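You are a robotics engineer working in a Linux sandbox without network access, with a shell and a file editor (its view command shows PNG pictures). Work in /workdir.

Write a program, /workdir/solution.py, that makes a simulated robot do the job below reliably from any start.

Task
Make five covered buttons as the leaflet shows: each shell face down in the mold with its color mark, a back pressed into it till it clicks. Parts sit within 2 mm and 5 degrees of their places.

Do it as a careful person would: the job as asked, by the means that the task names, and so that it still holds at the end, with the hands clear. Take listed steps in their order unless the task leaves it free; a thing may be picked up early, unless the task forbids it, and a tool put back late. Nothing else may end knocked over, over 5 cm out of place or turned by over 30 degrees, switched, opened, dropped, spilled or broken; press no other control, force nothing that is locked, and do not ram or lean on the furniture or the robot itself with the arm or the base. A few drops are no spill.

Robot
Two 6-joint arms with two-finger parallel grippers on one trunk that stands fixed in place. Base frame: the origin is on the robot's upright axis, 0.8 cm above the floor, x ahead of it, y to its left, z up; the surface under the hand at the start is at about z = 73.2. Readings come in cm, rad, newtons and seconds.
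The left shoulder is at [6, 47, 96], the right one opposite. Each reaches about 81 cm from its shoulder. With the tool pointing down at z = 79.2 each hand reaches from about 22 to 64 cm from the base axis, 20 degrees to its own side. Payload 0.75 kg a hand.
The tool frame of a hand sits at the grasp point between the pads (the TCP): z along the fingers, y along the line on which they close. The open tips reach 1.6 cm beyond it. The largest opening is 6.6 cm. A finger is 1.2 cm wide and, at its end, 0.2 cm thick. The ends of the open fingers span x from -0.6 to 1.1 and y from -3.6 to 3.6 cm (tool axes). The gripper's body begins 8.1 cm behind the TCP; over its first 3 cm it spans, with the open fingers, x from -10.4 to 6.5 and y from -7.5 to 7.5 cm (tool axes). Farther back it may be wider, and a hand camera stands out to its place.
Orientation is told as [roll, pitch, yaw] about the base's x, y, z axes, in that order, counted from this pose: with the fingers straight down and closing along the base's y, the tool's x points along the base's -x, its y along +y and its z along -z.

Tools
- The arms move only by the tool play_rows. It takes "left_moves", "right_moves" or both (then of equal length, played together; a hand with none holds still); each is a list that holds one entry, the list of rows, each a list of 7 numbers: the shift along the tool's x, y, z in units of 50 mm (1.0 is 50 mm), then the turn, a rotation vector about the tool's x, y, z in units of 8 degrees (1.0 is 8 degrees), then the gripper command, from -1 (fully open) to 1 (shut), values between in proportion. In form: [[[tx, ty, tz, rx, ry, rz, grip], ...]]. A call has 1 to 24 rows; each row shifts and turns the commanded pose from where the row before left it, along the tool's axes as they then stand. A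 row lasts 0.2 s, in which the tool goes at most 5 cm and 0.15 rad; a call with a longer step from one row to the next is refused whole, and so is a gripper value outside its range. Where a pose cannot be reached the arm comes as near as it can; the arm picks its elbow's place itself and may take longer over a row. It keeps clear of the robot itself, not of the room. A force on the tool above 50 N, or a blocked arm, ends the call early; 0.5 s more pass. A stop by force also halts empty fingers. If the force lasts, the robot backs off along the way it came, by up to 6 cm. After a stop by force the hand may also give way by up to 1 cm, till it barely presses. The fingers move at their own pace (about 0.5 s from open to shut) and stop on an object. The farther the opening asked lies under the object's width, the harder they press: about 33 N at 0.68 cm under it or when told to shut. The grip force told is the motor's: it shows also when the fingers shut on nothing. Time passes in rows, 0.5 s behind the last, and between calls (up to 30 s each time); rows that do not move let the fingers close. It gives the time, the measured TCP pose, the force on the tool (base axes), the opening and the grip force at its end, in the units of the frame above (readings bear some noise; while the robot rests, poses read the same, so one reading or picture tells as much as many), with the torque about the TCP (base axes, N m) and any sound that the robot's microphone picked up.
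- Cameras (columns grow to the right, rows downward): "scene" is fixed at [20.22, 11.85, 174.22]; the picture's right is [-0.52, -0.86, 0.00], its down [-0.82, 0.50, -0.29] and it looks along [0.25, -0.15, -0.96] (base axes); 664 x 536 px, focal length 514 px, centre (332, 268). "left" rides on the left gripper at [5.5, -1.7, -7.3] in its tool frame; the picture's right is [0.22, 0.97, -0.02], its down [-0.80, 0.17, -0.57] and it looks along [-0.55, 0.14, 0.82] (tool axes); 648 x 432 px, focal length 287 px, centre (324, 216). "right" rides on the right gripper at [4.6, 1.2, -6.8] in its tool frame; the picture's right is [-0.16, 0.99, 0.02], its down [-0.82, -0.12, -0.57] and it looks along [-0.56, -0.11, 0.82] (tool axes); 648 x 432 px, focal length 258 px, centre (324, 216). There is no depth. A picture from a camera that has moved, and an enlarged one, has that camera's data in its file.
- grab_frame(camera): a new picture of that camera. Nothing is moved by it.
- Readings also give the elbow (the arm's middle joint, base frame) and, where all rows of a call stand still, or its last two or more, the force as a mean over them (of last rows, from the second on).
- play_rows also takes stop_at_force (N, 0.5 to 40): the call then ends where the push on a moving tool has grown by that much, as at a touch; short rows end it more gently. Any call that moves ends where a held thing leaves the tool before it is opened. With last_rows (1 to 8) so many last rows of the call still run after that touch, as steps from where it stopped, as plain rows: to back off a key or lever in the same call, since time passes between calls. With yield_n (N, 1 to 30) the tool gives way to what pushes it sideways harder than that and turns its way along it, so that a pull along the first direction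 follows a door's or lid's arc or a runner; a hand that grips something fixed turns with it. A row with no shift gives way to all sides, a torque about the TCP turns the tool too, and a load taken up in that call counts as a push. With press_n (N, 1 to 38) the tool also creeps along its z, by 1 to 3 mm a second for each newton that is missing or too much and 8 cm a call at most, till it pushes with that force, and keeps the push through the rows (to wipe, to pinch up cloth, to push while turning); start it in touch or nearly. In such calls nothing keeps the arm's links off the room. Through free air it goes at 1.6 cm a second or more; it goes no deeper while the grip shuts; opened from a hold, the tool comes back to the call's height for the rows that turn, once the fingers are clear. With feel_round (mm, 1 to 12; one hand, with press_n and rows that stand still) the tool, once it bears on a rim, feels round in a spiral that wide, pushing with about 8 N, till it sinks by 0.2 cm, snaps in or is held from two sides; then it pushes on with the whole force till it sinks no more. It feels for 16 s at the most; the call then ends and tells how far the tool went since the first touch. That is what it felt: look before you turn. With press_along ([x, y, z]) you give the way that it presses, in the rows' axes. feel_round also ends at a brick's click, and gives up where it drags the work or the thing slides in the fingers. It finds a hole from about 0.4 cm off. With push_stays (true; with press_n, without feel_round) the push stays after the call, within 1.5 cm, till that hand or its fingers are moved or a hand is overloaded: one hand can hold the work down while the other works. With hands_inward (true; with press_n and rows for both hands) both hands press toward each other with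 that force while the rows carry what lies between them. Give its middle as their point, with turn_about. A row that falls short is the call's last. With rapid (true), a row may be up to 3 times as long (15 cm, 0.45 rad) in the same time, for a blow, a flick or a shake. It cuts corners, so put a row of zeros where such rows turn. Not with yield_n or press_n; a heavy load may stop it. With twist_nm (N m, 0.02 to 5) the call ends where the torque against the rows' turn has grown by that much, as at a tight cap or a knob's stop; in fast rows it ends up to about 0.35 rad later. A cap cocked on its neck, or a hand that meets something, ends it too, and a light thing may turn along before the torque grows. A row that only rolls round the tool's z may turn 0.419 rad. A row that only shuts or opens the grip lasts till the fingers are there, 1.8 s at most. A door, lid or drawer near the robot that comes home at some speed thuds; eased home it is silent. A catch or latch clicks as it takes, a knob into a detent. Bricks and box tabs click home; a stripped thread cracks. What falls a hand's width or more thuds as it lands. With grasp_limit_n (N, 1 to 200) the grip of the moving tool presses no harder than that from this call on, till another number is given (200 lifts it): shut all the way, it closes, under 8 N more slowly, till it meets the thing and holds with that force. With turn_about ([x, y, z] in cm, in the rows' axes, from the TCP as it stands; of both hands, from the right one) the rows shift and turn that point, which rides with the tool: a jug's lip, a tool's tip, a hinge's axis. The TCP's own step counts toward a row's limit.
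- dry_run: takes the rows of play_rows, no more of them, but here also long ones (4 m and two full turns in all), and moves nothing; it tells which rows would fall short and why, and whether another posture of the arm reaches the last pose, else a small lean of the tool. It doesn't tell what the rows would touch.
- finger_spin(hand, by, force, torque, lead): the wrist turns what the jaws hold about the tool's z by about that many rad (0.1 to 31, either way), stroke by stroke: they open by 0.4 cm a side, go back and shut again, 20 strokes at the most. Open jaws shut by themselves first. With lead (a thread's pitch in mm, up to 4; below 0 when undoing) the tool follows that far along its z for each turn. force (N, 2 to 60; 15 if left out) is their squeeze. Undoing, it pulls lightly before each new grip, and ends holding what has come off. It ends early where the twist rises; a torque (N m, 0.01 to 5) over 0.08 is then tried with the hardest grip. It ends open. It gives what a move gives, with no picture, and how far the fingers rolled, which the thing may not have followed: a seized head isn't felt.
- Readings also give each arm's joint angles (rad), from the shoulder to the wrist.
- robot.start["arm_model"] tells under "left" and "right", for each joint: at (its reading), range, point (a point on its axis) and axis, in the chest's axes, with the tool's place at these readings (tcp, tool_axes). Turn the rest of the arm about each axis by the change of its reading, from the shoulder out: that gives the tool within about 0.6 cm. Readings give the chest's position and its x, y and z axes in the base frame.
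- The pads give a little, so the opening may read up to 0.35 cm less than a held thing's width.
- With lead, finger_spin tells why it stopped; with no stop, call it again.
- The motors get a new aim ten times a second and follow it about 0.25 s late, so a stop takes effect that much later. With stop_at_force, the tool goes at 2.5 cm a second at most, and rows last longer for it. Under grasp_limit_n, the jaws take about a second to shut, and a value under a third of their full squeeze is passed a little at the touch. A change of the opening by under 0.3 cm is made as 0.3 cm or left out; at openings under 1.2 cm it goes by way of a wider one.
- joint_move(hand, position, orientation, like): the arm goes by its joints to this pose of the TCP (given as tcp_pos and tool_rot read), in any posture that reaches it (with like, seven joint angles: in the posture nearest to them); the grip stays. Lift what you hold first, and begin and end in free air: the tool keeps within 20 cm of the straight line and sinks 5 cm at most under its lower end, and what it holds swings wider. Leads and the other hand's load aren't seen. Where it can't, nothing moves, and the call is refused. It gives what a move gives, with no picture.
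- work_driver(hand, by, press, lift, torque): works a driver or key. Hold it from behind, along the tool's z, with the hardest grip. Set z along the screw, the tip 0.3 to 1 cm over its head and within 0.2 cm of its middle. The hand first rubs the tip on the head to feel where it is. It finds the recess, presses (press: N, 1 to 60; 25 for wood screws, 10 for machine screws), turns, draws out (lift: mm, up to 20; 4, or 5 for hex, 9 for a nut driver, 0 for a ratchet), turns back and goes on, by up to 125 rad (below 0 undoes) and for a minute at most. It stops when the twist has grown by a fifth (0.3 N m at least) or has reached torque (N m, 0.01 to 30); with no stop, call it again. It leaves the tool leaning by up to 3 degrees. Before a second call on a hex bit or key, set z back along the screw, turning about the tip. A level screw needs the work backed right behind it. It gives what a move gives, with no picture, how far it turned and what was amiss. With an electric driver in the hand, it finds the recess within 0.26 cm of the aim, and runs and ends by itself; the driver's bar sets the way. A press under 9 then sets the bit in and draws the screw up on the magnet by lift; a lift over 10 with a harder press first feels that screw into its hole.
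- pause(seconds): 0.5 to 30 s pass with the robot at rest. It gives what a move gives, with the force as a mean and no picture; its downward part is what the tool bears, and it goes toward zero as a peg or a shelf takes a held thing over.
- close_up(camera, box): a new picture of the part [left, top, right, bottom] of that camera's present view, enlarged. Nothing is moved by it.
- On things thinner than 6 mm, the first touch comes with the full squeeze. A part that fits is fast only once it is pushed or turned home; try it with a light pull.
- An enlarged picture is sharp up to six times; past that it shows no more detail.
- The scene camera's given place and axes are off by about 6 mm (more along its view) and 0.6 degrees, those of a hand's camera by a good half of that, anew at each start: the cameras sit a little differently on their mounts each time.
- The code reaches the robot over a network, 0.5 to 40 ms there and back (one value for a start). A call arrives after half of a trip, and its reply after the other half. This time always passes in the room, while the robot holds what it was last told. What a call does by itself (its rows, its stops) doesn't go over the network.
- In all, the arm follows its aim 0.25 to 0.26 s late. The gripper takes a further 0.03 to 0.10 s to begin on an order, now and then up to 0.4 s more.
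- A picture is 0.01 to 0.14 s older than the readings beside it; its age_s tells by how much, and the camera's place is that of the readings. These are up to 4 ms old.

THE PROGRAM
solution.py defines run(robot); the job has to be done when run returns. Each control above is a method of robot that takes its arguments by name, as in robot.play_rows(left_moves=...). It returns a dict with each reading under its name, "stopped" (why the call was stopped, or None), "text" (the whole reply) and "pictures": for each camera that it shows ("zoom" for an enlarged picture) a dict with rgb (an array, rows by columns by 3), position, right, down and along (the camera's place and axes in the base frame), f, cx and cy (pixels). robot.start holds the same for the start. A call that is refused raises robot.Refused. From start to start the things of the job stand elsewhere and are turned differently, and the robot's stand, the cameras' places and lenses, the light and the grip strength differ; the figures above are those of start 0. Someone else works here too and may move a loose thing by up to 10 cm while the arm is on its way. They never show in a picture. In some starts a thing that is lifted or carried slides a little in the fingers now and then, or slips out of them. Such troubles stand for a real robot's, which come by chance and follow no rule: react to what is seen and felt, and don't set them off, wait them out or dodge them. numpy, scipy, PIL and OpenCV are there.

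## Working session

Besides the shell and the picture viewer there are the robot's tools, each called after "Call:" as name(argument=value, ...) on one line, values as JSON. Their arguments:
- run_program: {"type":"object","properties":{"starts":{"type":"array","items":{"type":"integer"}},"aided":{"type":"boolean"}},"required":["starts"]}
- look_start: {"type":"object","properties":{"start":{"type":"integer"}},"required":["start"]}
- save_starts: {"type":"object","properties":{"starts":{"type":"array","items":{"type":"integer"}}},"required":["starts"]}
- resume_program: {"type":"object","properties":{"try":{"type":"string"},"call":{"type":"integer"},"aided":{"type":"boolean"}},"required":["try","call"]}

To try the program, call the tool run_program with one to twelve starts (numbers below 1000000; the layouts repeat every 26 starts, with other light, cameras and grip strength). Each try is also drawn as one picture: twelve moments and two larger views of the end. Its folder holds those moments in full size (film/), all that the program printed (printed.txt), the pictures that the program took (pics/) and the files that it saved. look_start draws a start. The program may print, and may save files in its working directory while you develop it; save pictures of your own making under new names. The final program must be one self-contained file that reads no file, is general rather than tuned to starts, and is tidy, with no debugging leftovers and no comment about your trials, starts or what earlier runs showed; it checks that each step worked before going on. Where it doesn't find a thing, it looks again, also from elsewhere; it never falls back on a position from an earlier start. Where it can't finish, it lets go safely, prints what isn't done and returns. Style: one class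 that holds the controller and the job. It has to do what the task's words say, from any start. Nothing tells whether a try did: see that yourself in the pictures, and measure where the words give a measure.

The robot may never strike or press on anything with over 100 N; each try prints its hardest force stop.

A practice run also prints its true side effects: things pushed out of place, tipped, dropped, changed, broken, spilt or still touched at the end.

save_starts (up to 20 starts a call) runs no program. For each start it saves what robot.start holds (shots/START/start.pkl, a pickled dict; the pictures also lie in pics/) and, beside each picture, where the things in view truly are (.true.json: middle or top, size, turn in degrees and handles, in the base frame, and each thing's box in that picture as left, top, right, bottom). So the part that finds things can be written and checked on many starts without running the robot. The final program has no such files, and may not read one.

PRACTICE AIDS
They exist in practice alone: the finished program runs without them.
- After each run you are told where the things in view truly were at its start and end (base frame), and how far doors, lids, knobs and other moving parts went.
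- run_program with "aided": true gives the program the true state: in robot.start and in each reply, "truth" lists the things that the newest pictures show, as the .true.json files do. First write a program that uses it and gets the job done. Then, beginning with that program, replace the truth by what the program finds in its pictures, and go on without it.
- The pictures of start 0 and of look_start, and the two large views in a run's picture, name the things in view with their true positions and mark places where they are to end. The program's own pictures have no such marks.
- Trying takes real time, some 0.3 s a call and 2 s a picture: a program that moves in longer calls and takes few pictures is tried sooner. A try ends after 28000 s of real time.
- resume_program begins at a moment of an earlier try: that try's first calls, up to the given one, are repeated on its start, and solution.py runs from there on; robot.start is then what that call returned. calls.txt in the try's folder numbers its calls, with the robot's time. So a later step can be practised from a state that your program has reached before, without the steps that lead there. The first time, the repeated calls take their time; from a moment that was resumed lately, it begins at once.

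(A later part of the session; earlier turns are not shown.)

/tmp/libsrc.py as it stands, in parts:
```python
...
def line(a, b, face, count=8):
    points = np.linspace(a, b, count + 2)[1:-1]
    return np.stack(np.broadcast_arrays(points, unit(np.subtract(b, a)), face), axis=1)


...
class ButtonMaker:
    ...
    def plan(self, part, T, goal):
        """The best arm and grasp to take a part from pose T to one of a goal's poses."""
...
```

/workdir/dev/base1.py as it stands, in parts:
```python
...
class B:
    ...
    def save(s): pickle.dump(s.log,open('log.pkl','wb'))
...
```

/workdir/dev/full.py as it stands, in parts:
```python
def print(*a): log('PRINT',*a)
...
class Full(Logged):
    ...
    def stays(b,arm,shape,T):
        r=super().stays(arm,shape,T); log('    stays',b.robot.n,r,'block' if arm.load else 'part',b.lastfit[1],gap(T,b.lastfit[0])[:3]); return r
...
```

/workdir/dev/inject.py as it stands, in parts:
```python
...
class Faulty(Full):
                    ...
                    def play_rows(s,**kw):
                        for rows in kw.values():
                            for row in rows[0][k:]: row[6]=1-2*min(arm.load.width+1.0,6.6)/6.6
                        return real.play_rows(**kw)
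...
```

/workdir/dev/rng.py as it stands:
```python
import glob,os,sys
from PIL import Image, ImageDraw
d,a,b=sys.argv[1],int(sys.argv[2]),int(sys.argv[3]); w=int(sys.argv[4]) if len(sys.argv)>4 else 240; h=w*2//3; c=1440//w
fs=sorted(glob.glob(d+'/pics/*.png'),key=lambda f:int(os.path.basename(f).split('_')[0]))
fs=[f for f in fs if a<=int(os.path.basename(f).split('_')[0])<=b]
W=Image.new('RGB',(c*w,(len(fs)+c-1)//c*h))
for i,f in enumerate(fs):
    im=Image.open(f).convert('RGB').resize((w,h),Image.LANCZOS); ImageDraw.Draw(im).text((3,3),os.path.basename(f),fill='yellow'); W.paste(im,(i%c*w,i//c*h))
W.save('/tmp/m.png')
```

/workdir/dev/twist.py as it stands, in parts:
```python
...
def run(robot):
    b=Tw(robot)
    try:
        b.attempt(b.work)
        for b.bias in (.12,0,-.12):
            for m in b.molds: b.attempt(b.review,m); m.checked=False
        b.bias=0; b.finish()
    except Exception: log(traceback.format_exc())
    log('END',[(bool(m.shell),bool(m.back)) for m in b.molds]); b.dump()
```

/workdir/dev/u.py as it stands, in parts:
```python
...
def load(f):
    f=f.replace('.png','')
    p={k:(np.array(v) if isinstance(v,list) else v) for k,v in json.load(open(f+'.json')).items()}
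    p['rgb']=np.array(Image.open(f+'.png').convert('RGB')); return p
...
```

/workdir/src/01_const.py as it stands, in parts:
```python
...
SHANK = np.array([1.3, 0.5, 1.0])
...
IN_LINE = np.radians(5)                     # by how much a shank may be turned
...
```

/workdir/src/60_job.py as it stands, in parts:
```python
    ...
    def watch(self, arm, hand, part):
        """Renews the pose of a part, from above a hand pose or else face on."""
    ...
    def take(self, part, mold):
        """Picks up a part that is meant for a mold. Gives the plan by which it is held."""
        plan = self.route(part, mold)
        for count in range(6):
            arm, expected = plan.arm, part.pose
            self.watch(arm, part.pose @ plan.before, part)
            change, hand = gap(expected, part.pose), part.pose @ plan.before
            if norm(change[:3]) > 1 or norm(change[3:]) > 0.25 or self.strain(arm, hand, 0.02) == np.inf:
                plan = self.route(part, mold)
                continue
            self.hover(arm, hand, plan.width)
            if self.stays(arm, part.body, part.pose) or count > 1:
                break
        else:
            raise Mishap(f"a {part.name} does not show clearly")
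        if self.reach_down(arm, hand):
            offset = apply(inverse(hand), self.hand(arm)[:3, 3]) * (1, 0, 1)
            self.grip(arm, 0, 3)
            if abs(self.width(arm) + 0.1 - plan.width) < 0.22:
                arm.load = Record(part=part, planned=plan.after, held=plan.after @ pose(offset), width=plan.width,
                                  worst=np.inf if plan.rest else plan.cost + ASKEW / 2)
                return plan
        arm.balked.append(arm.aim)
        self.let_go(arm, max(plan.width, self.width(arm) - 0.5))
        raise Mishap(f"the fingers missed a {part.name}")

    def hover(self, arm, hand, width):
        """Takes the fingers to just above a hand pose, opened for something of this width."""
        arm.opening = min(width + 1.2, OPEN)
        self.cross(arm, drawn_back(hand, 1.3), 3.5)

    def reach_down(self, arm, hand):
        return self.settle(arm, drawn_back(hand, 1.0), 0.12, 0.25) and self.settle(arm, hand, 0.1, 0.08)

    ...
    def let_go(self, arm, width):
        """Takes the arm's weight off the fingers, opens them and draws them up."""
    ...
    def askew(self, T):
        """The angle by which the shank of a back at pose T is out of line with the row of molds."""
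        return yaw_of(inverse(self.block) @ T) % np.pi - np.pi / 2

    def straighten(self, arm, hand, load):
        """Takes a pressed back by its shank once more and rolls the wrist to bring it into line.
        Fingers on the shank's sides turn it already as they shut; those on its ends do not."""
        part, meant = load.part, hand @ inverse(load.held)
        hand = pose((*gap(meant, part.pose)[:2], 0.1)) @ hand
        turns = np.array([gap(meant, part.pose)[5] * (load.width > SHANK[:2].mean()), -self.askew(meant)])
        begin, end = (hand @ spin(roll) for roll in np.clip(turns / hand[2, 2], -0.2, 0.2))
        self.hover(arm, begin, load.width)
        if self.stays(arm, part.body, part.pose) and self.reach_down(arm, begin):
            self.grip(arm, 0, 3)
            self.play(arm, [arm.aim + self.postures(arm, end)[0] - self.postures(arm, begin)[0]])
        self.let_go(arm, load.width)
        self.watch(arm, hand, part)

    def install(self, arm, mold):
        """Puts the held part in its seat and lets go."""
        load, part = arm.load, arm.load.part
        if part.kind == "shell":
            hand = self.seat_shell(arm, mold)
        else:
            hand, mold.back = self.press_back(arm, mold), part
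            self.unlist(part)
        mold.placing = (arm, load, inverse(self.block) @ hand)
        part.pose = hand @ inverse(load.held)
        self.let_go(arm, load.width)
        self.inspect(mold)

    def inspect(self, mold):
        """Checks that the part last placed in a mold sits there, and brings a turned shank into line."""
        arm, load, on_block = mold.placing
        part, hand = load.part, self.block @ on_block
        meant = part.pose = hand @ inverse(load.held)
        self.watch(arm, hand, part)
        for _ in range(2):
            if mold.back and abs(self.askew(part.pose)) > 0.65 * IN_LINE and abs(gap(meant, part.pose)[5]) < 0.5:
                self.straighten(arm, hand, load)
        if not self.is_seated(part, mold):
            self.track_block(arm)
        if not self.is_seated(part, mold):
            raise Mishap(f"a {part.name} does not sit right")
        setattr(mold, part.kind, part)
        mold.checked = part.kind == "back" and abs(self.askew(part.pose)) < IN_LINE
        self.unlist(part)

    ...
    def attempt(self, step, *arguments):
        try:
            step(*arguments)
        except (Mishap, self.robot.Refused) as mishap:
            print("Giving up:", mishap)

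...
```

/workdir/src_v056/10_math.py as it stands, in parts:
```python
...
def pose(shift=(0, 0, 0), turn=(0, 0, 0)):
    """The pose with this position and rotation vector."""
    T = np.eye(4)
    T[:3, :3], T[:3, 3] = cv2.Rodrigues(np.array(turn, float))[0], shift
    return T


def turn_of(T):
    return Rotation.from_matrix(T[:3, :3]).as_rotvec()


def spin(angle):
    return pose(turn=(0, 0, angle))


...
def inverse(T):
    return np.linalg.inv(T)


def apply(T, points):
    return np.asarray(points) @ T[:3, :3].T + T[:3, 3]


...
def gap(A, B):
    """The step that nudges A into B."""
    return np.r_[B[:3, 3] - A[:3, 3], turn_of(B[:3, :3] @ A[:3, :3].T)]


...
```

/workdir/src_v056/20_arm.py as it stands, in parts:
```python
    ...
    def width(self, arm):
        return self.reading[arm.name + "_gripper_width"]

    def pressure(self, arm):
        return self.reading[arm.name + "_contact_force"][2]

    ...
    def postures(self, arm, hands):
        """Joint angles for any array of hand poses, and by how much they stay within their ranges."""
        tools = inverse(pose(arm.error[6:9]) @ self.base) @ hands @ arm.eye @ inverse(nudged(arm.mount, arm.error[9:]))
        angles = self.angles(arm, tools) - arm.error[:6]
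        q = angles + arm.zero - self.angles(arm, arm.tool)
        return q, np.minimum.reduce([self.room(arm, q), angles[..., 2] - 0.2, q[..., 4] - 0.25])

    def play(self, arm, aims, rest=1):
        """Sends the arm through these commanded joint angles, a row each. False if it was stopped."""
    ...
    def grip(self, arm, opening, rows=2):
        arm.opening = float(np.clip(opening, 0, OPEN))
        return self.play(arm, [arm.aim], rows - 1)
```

View /tmp/m.png

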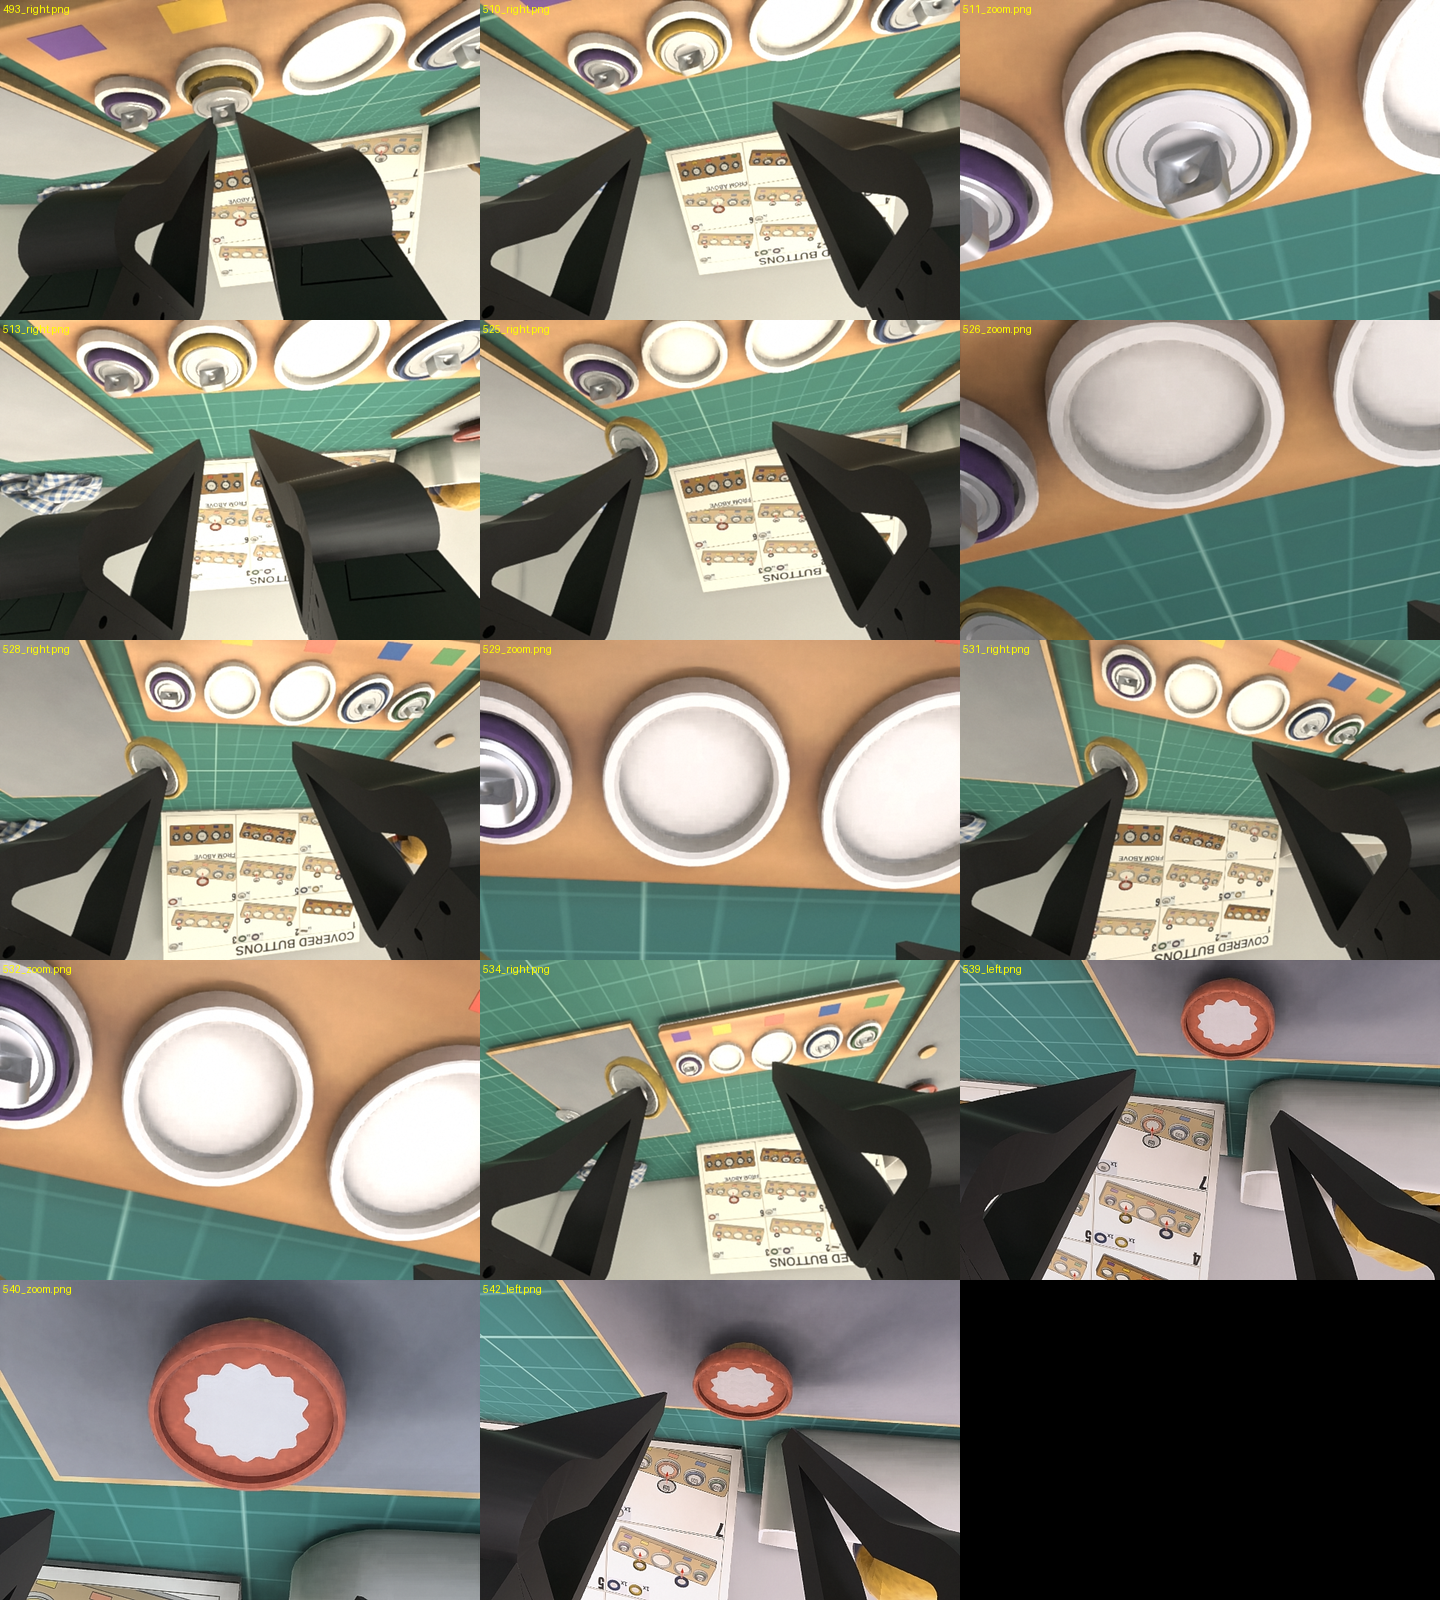

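```bash
cd /workdir && python3 -c "
from PIL import Image
W=Image.new('RGB',(1440,480))
for i,(f,b) in enumerate([('513_right',(230,10,390,170)),('525_right',(150,110,290,250)),('528_right',(140,105,280,245))]):
    W.paste(Image.open('runs/060_start275/pics/%s.png'%f).convert('RGB').crop(b).resize((480,480),Image.LANCZOS),(480*i,0))
W.save('/tmp/m.png')"; grep -h -A6 "^straighten" runs/05[0-9]_*/log.txt runs/060*/log.txt 2>/dev/null | grep "straighten\|grip" | head -120
```

```text
straighten n=313 t=728 cpu=56 left [55.69 10.39  3.48] yaw 81.9 tilt 165.0 small back 0.47
    grip 320 0.37 21.60
    grip 322 1.67 0.00
straighten n=332 t=741 cpu=58 left [55.62  5.64  3.55] yaw 82.0 tilt 155.0 medium back 0.47
    grip 340 0.37 22.30
    grip 342 1.67 0.00
straighten n=359 t=763 cpu=59 right [ 55.77 -10.49   3.63] yaw 171.8 tilt 145.0 small back 1.21
    grip 366 1.12 21.80
    grip 368 2.42 0.00
straighten n=214 t=216 cpu=29 left [53.18  0.39  3.75] yaw 90.1 tilt 154.5 small back 0.47
    grip 220 0.34 33.10
    grip 222 1.64 0.00
straighten n=213 t=212 cpu=33 left [55.69 10.26  3.39] yaw 90.0 tilt 164.8 .
    grip 221 0.36 24.70
    grip 224 1.66 0.00
straighten n=468 t=466 cpu=56 right [55.67 -5.86  3.82] yaw 179.2 tilt 140.1 .
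    grip 475 0.00 17.50
    grip 478 2.38 0.00
straighten n=1024 t=1046 cpu=186 left [55.51  4.85  3.48] yaw 89.3 tilt 159.5 .
    grip 1028 0.36 25.50
    grip 1031 1.66 0.00
straighten n=404 t=392 cpu=42 left [53.22 -4.46  3.48] yaw 89.5 tilt 145.1 .
    grip 412 0.37 33.30
    grip 415 1.67 0.20
straighten n=543 t=540 cpu=50 left [53.23  0.31  3.61] yaw 90.1 tilt 154.6 .
    grip 550 0.34 33.10
    grip 553 1.64 0.00
straighten n=563 t=554 cpu=52 left [53.23 -4.47  3.5 ] yaw 89.6 tilt 145.1 .
    grip 572 0.34 32.60
    grip 575 1.64 0.10
straighten n=587 t=580 cpu=53 right [ 53.21 -10.15   3.45] yaw -0.2 tilt 155.0 .
    grip 596 1.08 33.20
    grip 599 2.39 0.10
straighten n=611 t=602 cpu=54 right [ 53.2  -15.89   3.66] yaw -90.2 tilt 141.0 .
    grip 619 0.34 33.10
    grip 622 1.64 0.00
straighten n=632 t=618 cpu=56 right [ 53.12 -20.65   3.47] yaw -90.6 tilt 154.7 .
    grip 645 0.34 33.30
    grip 648 1.64 0.30
straighten n=659 t=645 cpu=58 left [53.23  0.3   3.59] yaw 90.0 tilt 154.6 .
    grip 666 0.37 32.70
    grip 669 1.64 0.00
straighten n=679 t=660 cpu=59 left [53.2  -4.44  3.51] yaw 89.8 tilt 145.1 .
    grip 687 0.34 33.00
    grip 690 1.64 0.10
straighten n=702 t=685 cpu=61 right [ 53.21 -10.16   3.46] yaw -0.1 tilt 155.0 .
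    grip 709 1.12 32.90
    grip 712 2.42 0.20
straighten n=724 t=706 cpu=62 right [ 53.18 -15.9    3.65] yaw -90.3 tilt 141.0 .
    grip 729 0.34 32.80
    grip 732 1.64 0.00
straighten n=742 t=718 cpu=64 right [ 53.18 -20.65   3.47] yaw -90.3 tilt 154.7 .
    grip 746 0.34 33.20
    grip 749 1.64 0.10
straighten n=760 t=736 cpu=65 left [53.21  0.28  3.57] yaw 90.2 tilt 154.6 .
    grip 769 0.37 32.80
    grip 772 1.67 0.00
straighten n=782 t=752 cpu=66 left [53.22 -4.44  3.51] yaw 89.6 tilt 145.1 .
    grip 791 0.34 33.20
    grip 794 1.64 0.20
straighten n=806 t=776 cpu=68 right [ 53.2  -10.16   3.46] yaw -0.3 tilt 155.0 .
    grip 816 1.12 32.80
    grip 819 2.42 0.10
straighten n=831 t=801 cpu=69 right [ 53.16 -15.88   3.65] yaw -90.4 tilt 141.0 .
    grip 836 0.34 33.10
    grip 839 1.64 0.10
straighten n=849 t=814 cpu=71 right [ 53.11 -20.66   3.49] yaw -90.7 tilt 154.7 .
    grip 856 0.34 32.70
    grip 859 1.64 0.00
straighten n=870 t=835 cpu=72 left [53.23  0.31  3.59] yaw 90.1 tilt 154.6 .
    grip 880 0.34 32.80
    grip 883 1.64 0.00
straighten n=893 t=853 cpu=74 left [53.23 -4.47  3.5 ] yaw 89.6 tilt 145.1 .
    grip 903 0.34 32.60
    grip 906 1.64 0.00
straighten n=918 t=881 cpu=75 right [ 53.21 -10.13   3.47] yaw -0.2 tilt 155.0 .
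    grip 924 1.12 32.60
    grip 927 2.39 0.10
straighten n=939 t=898 cpu=77 right [ 53.18 -15.87   3.64] yaw -90.2 tilt 141.0 .
    grip 946 0.34 33.20
    grip 949 1.64 0.00
straighten n=959 t=913 cpu=78 right [ 53.1  -20.61   3.45] yaw -90.6 tilt 154.7 .
    grip 967 0.34 32.80
    grip 970 1.64 0.00
```

View /tmp/m.png

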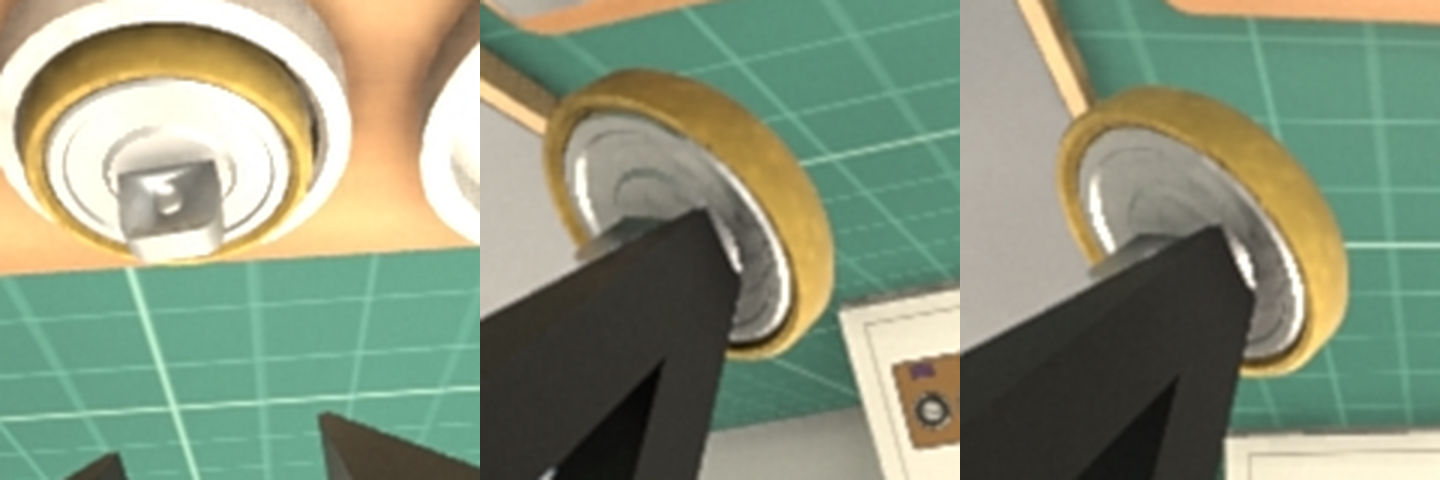

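```bash
cd /workdir && cat > solution.py <<'EOF'
def run(robot):
    def shot(tag, r):
        print(tag, r["right_gripper_width"], r["right_gripper_force"], r["right_tcp_pos"], r["right_contact_force"])
        robot.close_up(camera="right", box=[220, 80, 400, 200])
    shot("start", robot.start)
    for w in (1.8, 1.4, 1.05, 0.7, 0.0, 2.4):
        r = robot.play_rows(right_moves=[[[0, 0, 0, 0, 0, 0, 1 - 2 * w / 6.6]] * 2])
        shot(w, r)
EOF
sed -n 470,478p runs/060_start275/calls.txt
```

```text
470 467.1 s grab_frame
471 468.4 s play_rows
472 469.1 s play_rows
473 470.1 s play_rows
474 470.8 s play_rows
475 472.1 s play_rows
476 473.2 s play_rows
477 474.0 s play_rows
478 475.5 s play_rows
```

Call:
resume_program(try="060_start275", call=474, aided=true)

```text
start 275: the program ran to its end; ended at 478 s after 13 calls; force stops 0; side effects: the hand isn't clear of cb block; picture: runs/061_start275/film.png
truly, at the start (base frame, cm): mold block middle [55.4, 4.1, 74.9], turned -86.0 degrees; button shell middle [59.1, 32.8, 75.7], turned -86.0 degrees; button shell middle [50.9, 24.1, 75.7], turned -86.0 degrees; button shell middle [68.0, 28.7, 75.7], turned -86.0 degrees; button shell middle [50.5, 32.9, 75.7], turned -91.0 degrees; button shell middle [59.7, 24.8, 75.7], turned -86.0 degrees; small button back middle [48.5, -14.4, 74.1], turned 166.0 degrees; medium button back middle [54.3, -29.4, 75.1], turned 178.0 degrees; large button back middle [66.0, -30.2, 75.1], turned 56.0 degrees; medium button back middle [55.8, -16.0, 75.1], turned -76.0 degrees; small button back middle [53.4, -25.6, 75.1], turned 134.0 degrees; backs board middle [63.9, -21.2, 74.0], turned -86.0 degrees; shell board middle [58.8, 31.0, 74.4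], turned -86.0 degrees
truly, at the end (base frame, cm): mold block middle [55.2, 3.9, 74.9], turned -86.0 degrees; button shell middle [55.1, 14.4, 76.1], turned -91.0 degrees; button shell middle [55.5, 9.8, 76.1], turned -125.0 degrees; button shell middle [68.0, 28.7, 75.7], turned -86.0 degrees; button shell middle [56.3, -1.8, 76.1], turned 142.0 degrees; button shell middle [56.6, -6.5, 76.1], turned -176.0 degrees; small button back middle [55.1, 14.4, 76.9], turned -84.0 degrees; medium button back middle [56.3, -1.8, 76.9], turned 103.0 degrees; large button back middle [66.0, -30.2, 75.1], turned 56.0 degrees; medium button back middle [55.5, 9.8, 76.9], turned -84.0 degrees; small button back middle [56.6, -6.5, 76.9], turned 98.0 degrees; backs board middle [63.9, -21.2, 74.0], turned -86.0 degrees; shell board middle [58.8, 31.0, 74.4], turned -86.0 degrees; button leaflet middle [89.8, 9.3, 86.1], turned -87.0 degrees; folded yellow t-shirt middle [55.1, 59.8, 76.6], turned -84.0 degrees; folded yellow t-shirt middle [56.0, 60.3, 74.5], turned -87.0 degrees
start 2.44 0.0 [56.32, -2.96, 78.59] [-4.0, -5.6, 3.5]
1.8 1.84 0.0 [56.34, -3.01, 78.47] [-7.2, -8.6, 3.9]
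1.4 1.44 0.1 [56.4, -2.93, 78.45] [3.8, 5.2, 2.0]
1.05 1.18 3.0 [56.38, -2.93, 78.41] [-6.5, -7.6, 3.1]
0.7 1.14 15.1 [56.37, -2.92, 78.42] [-6.5, -6.6, 3.9]
0.0 1.1 25.3 [56.34, -2.9, 78.39] [-8.4, -8.3, 3.5]
2.4 2.4 0.1 [56.34, -2.9, 78.39] [-6.8, -8.2, 0.9]
```

```bash
cd /workdir && ls runs/061_start275/pics | grep png | tr '\n' ' '; python3 dev/rng.py runs/061_start275 0 2000 360; cat > solution.py <<'EOF'
def run(robot):
    def shot(tag, r):
        print(tag, r["right_gripper_width"], r["right_gripper_force"], r["right_tcp_pos"], r["right_contact_force"], r["text"].partition("heard")[2][:40])
        robot.close_up(camera="right", box=[200, 70, 425, 220])
    shot("start", robot.start)
    for w in (0.0, 0.8, 2.4):
        r = robot.play_rows(right_moves=[[[0, 0, 0, 0, 0, 0, 1 - 2 * w / 6.6]] * 3])
        shot(w, r)
EOF
```

```text
520_zoom.png 522_zoom.png 524_zoom.png 526_zoom.png 528_zoom.png 530_zoom.png 532_zoom.png 
```

View /tmp/m.png

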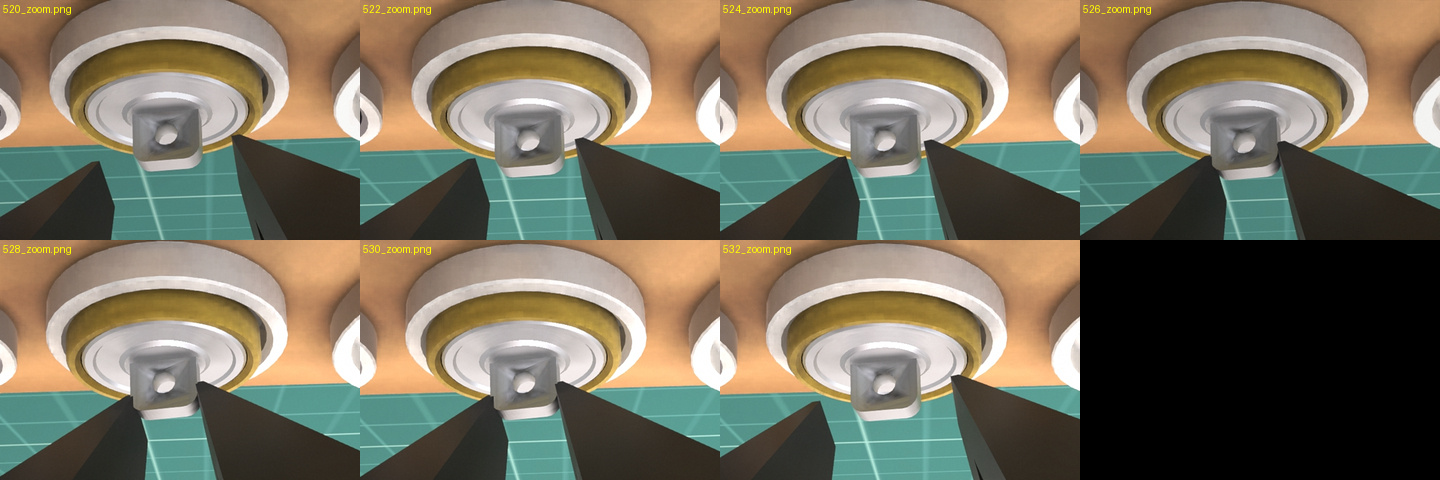

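Call:
resume_program(try="060_start275", call=474, aided=true)

```text
start 275: the program ran to its end; ended at 476 s after 7 calls; force stops 0; side effects: the hand isn't clear of cb block; picture: runs/062_start275/film.png
truly, at the start (base frame, cm): mold block middle [55.4, 4.1, 74.9], turned -86.0 degrees; button shell middle [59.1, 32.8, 75.7], turned -86.0 degrees; button shell middle [50.9, 24.1, 75.7], turned -86.0 degrees; button shell middle [68.0, 28.7, 75.7], turned -86.0 degrees; button shell middle [50.5, 32.9, 75.7], turned -91.0 degrees; button shell middle [59.7, 24.8, 75.7], turned -86.0 degrees; small button back middle [48.5, -14.4, 74.1], turned 166.0 degrees; medium button back middle [54.3, -29.4, 75.1], turned 178.0 degrees; large button back middle [66.0, -30.2, 75.1], turned 56.0 degrees; medium button back middle [55.8, -16.0, 75.1], turned -76.0 degrees; small button back middle [53.4, -25.6, 75.1], turned 134.0 degrees; backs board middle [63.9, -21.2, 74.0], turned -86.0 degrees; shell board middle [58.8, 31.0, 74.4], turned -86.0 degrees
truly, at the end (base frame, cm): mold block middle [55.2, 3.9, 74.9], turned -86.0 degrees; button shell middle [55.2, 14.4, 76.1], turned -91.0 degrees; button shell middle [55.5, 9.8, 76.1], turned -125.0 degrees; button shell middle [68.0, 28.7, 75.7], turned -86.0 degrees; button shell middle [56.5, -1.8, 76.1], turned 171.0 degrees; button shell middle [56.8, -6.5, 76.1], turned -176.0 degrees; small button back middle [55.2, 14.4, 76.9], turned -84.0 degrees; medium button back middle [56.5, -1.8, 76.9], turned 123.0 degrees; large button back middle [66.0, -30.2, 75.1], turned 56.0 degrees; medium button back middle [55.5, 9.8, 76.9], turned -84.0 degrees; small button back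 middle [56.8, -6.5, 76.9], turned 98.0 degrees; backs board middle [63.9, -21.2, 74.0], turned -86.0 degrees; shell board middle [58.8, 31.0, 74.4], turned -86.0 degrees; button leaflet middle [89.8, 9.3, 86.1], turned -87.0 degrees; folded yellow t-shirt middle [55.1, 59.8, 76.6], turned -84.0 degrees; folded yellow t-shirt middle [56.0, 60.3, 74.5], turned -87.0 degrees
start 2.44 0.0 [56.32, -2.96, 78.59] [-4.0, -5.6, 3.5] 
0.0 0.0 17.7 [56.02, -2.57, 78.56] [-10.7, -10.8, 2.9] 
0.8 0.8 0.0 [55.94, -2.55, 78.55] [-8.9, -11.6, 1.0] 
2.4 2.4 0.1 [55.93, -2.59, 78.54] [-7.5, -9.4, 1.5]
```

```bash
cd /workdir && cp solution_v056.py solution.py; python3 dev/rng.py runs/062_start275 0 2000 720
```

```text
(no output)
```

View /tmp/m.png

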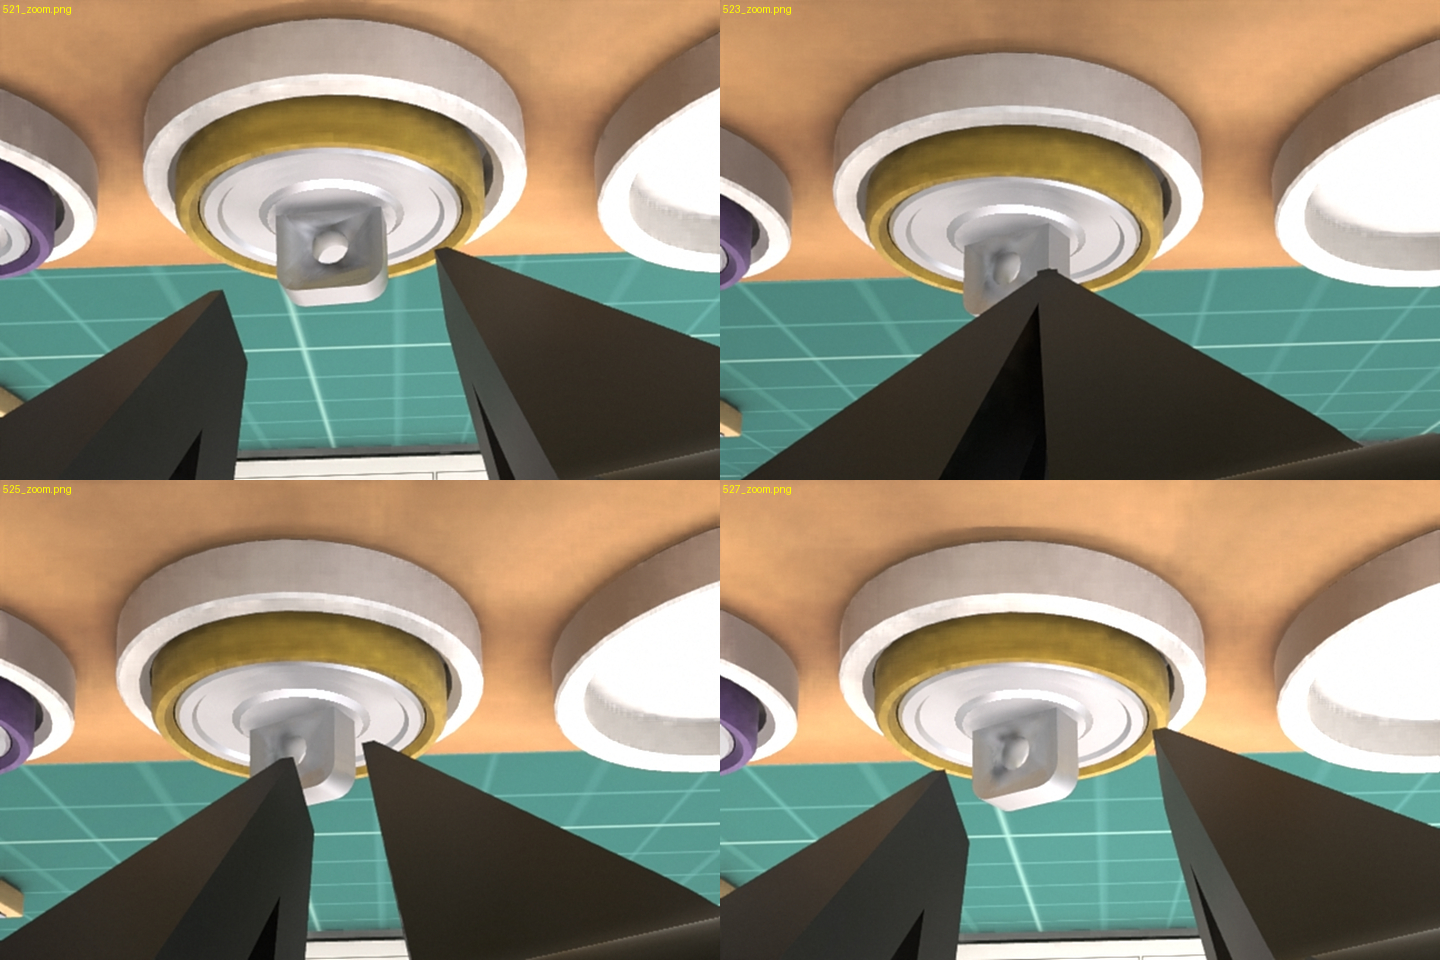

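```bash
cd /workdir && python3 - <<'EOF'
p='src/60_job.py'; s=open(p).read()
old=s[s.index("    def straighten(self"):s.index("    def install(self")]
new='''    def straighten(self, arm, hand, load):
        """Takes a pressed back by its shank once more and rolls the wrist to bring it into line.
        Fingers on the shank's sides turn it already as they shut; those on its ends do not."""
        part, meant = load.part, hand @ inverse(load.held)
        hand = pose(apply(part.pose, load.planned[:3, 3]), turn_of(hand))
        turns = np.array([gap(meant, part.pose)[5] * (load.width > SHANK[:2].mean()), -self.askew(meant)])
        begin, end = (hand @ spin(roll) for roll in np.clip(turns / hand[2, 2], -0.2, 0.2))
        self.hover(arm, begin, load.width)
        if self.stays(arm, part.body, part.pose) and self.reach_down(arm, begin):
            for squeeze in (0.1, 0.55):     # softly at first, lest the fingers skid off
                self.grip(arm, load.width - squeeze)
            if self.holds(arm, load.width):
                self.play(arm, [arm.aim + self.postures(arm, end)[0] - self.postures(arm, begin)[0]])
        self.let_go(arm, load.width)
        self.watch(arm, hand, part)

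'''
s=s.replace(old,new)
a="            if abs(self.width(arm) + 0.1 - plan.width) < 0.22:\n"; assert a in s
s=s.replace(a,"            if self.holds(arm, plan.width):\n")
a="> 0.65 * IN_LINE"; assert a in s
s=s.replace(a,"> 0.7 * IN_LINE")
open(p,'w').write(s)
p='src/20_arm.py'; s=open(p).read()
a="    def pressure(self, arm):\n"
s=s.replace(a,'''    def holds(self, arm, width):
        """Whether the shut fingers, whose pads give a little, have something of this width between them."""
        return abs(self.width(arm) + 0.1 - width) < 0.22

'''+a)
open(p,'w').write(s)
s=open('dev/twist.py').read()
s=s.replace("for m in b.molds: b.attempt(b.review,m); m.checked=False","for m in b.molds:\n                if m.back and (m.placing[1].width>0.9 or m.size=='large'): b.attempt(b.review,m); m.checked=False").replace("(.12,0,-.12)","(.12,0,-.12,0,.15)")
open('dev/twist.py','w').write(s)
EOF
grep -n "holds" src/*.py; grep -n "def turn_of" -A3 src/10_math.py; cat dev/build.sh; grep -l "w1\.[123] pitch" runs/*/log.txt | tr '\n' ' '; sh dev/build.sh "dev/full.py dev/twist.py"; tail -20 solution.py
```

```text
src/20_arm.py:70:    def holds(self, arm, width):
src/45_search.py:32:        """The edges of a mold with what it now holds."""
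src/50_plan.py:76:        holds = np.unique(after, axis=0, return_inverse=True)[1].ravel()
src/50_plan.py:80:            few = ranked[np.sort(np.unique(holds[ranked], return_index=True)[1])[:400]]   # the best way to each hold
src/60_job.py:88:            if self.holds(arm, plan.width):
src/60_job.py:251:            if self.holds(arm, load.width):
22:def turn_of(T):
23-    return Rotation.from_matrix(T[:3, :3]).as_rotvec()
24-
25-
cd /workdir; cat src/*.py dev/tail.py $1 > solution.py; python3 -m py_compile solution.py
runs/020_start55/log.txt runs/021_start47/log.txt runs/021_start52/log.txt runs/021_start59/log.txt runs/027_start15/log.txt runs/039_start21/log.txt runs/039_start47/log.txt runs/040_start7/log.txt runs/040_start73/log.txt runs/040_start85/log.txt runs/040_start99/log.txt runs/046_start15/log.txt runs/052_start249/log.txt runs/052_start255/log.txt runs/053_start249/log.txt runs/054_start249/log.txt runs/055_start249/log.txt runs/059_start275/log.txt runs/059_start281/log.txt runs/060_start275/log.txt runs/060_start281/log.txt     b=Full(robot)
    try: b.attempt(b.work); b.finish()
    except Exception: log(traceback.format_exc())
    log('END',f'{b.scale:.4f}',[t['size'] for t in robot.start.get('truth') or [] if t['name']=='mold block'],[(bool(m.shell),bool(m.back)) for m in b.molds]); b.dump(); pickle.dump(b.steps,open('steps.pkl','wb'))
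class Tw(Full):
    bias=0
    def askew(b,T): return super().askew(T)-b.bias
    def straighten(b,arm,hand,load):
        y=Full.askew(b,load.part.pose); super().straighten(arm,hand,load)
        log('TWIST w%.1f pitch %.0f: %.1f -> %.1f (aim %.1f) tilt %.1f'%(load.width,180-np.degrees(tilt_of(hand)),*np.degrees([y,Full.askew(b,load.part.pose),b.bias,tilt_of(load.part.pose)])))
def run(robot):
    b=Tw(robot)
    try:
        b.attempt(b.work)
        for b.bias in (.12,0,-.12,0,.15):
            for m in b.molds:
                if m.back and (m.placing[1].width>0.9 or m.size=='large'): b.attempt(b.review,m); m.checked=False
        b.bias=0; b.finish()
    except Exception: log(traceback.format_exc())
    log('END',[(bool(m.shell),bool(m.back)) for m in b.molds]); b.dump()
```

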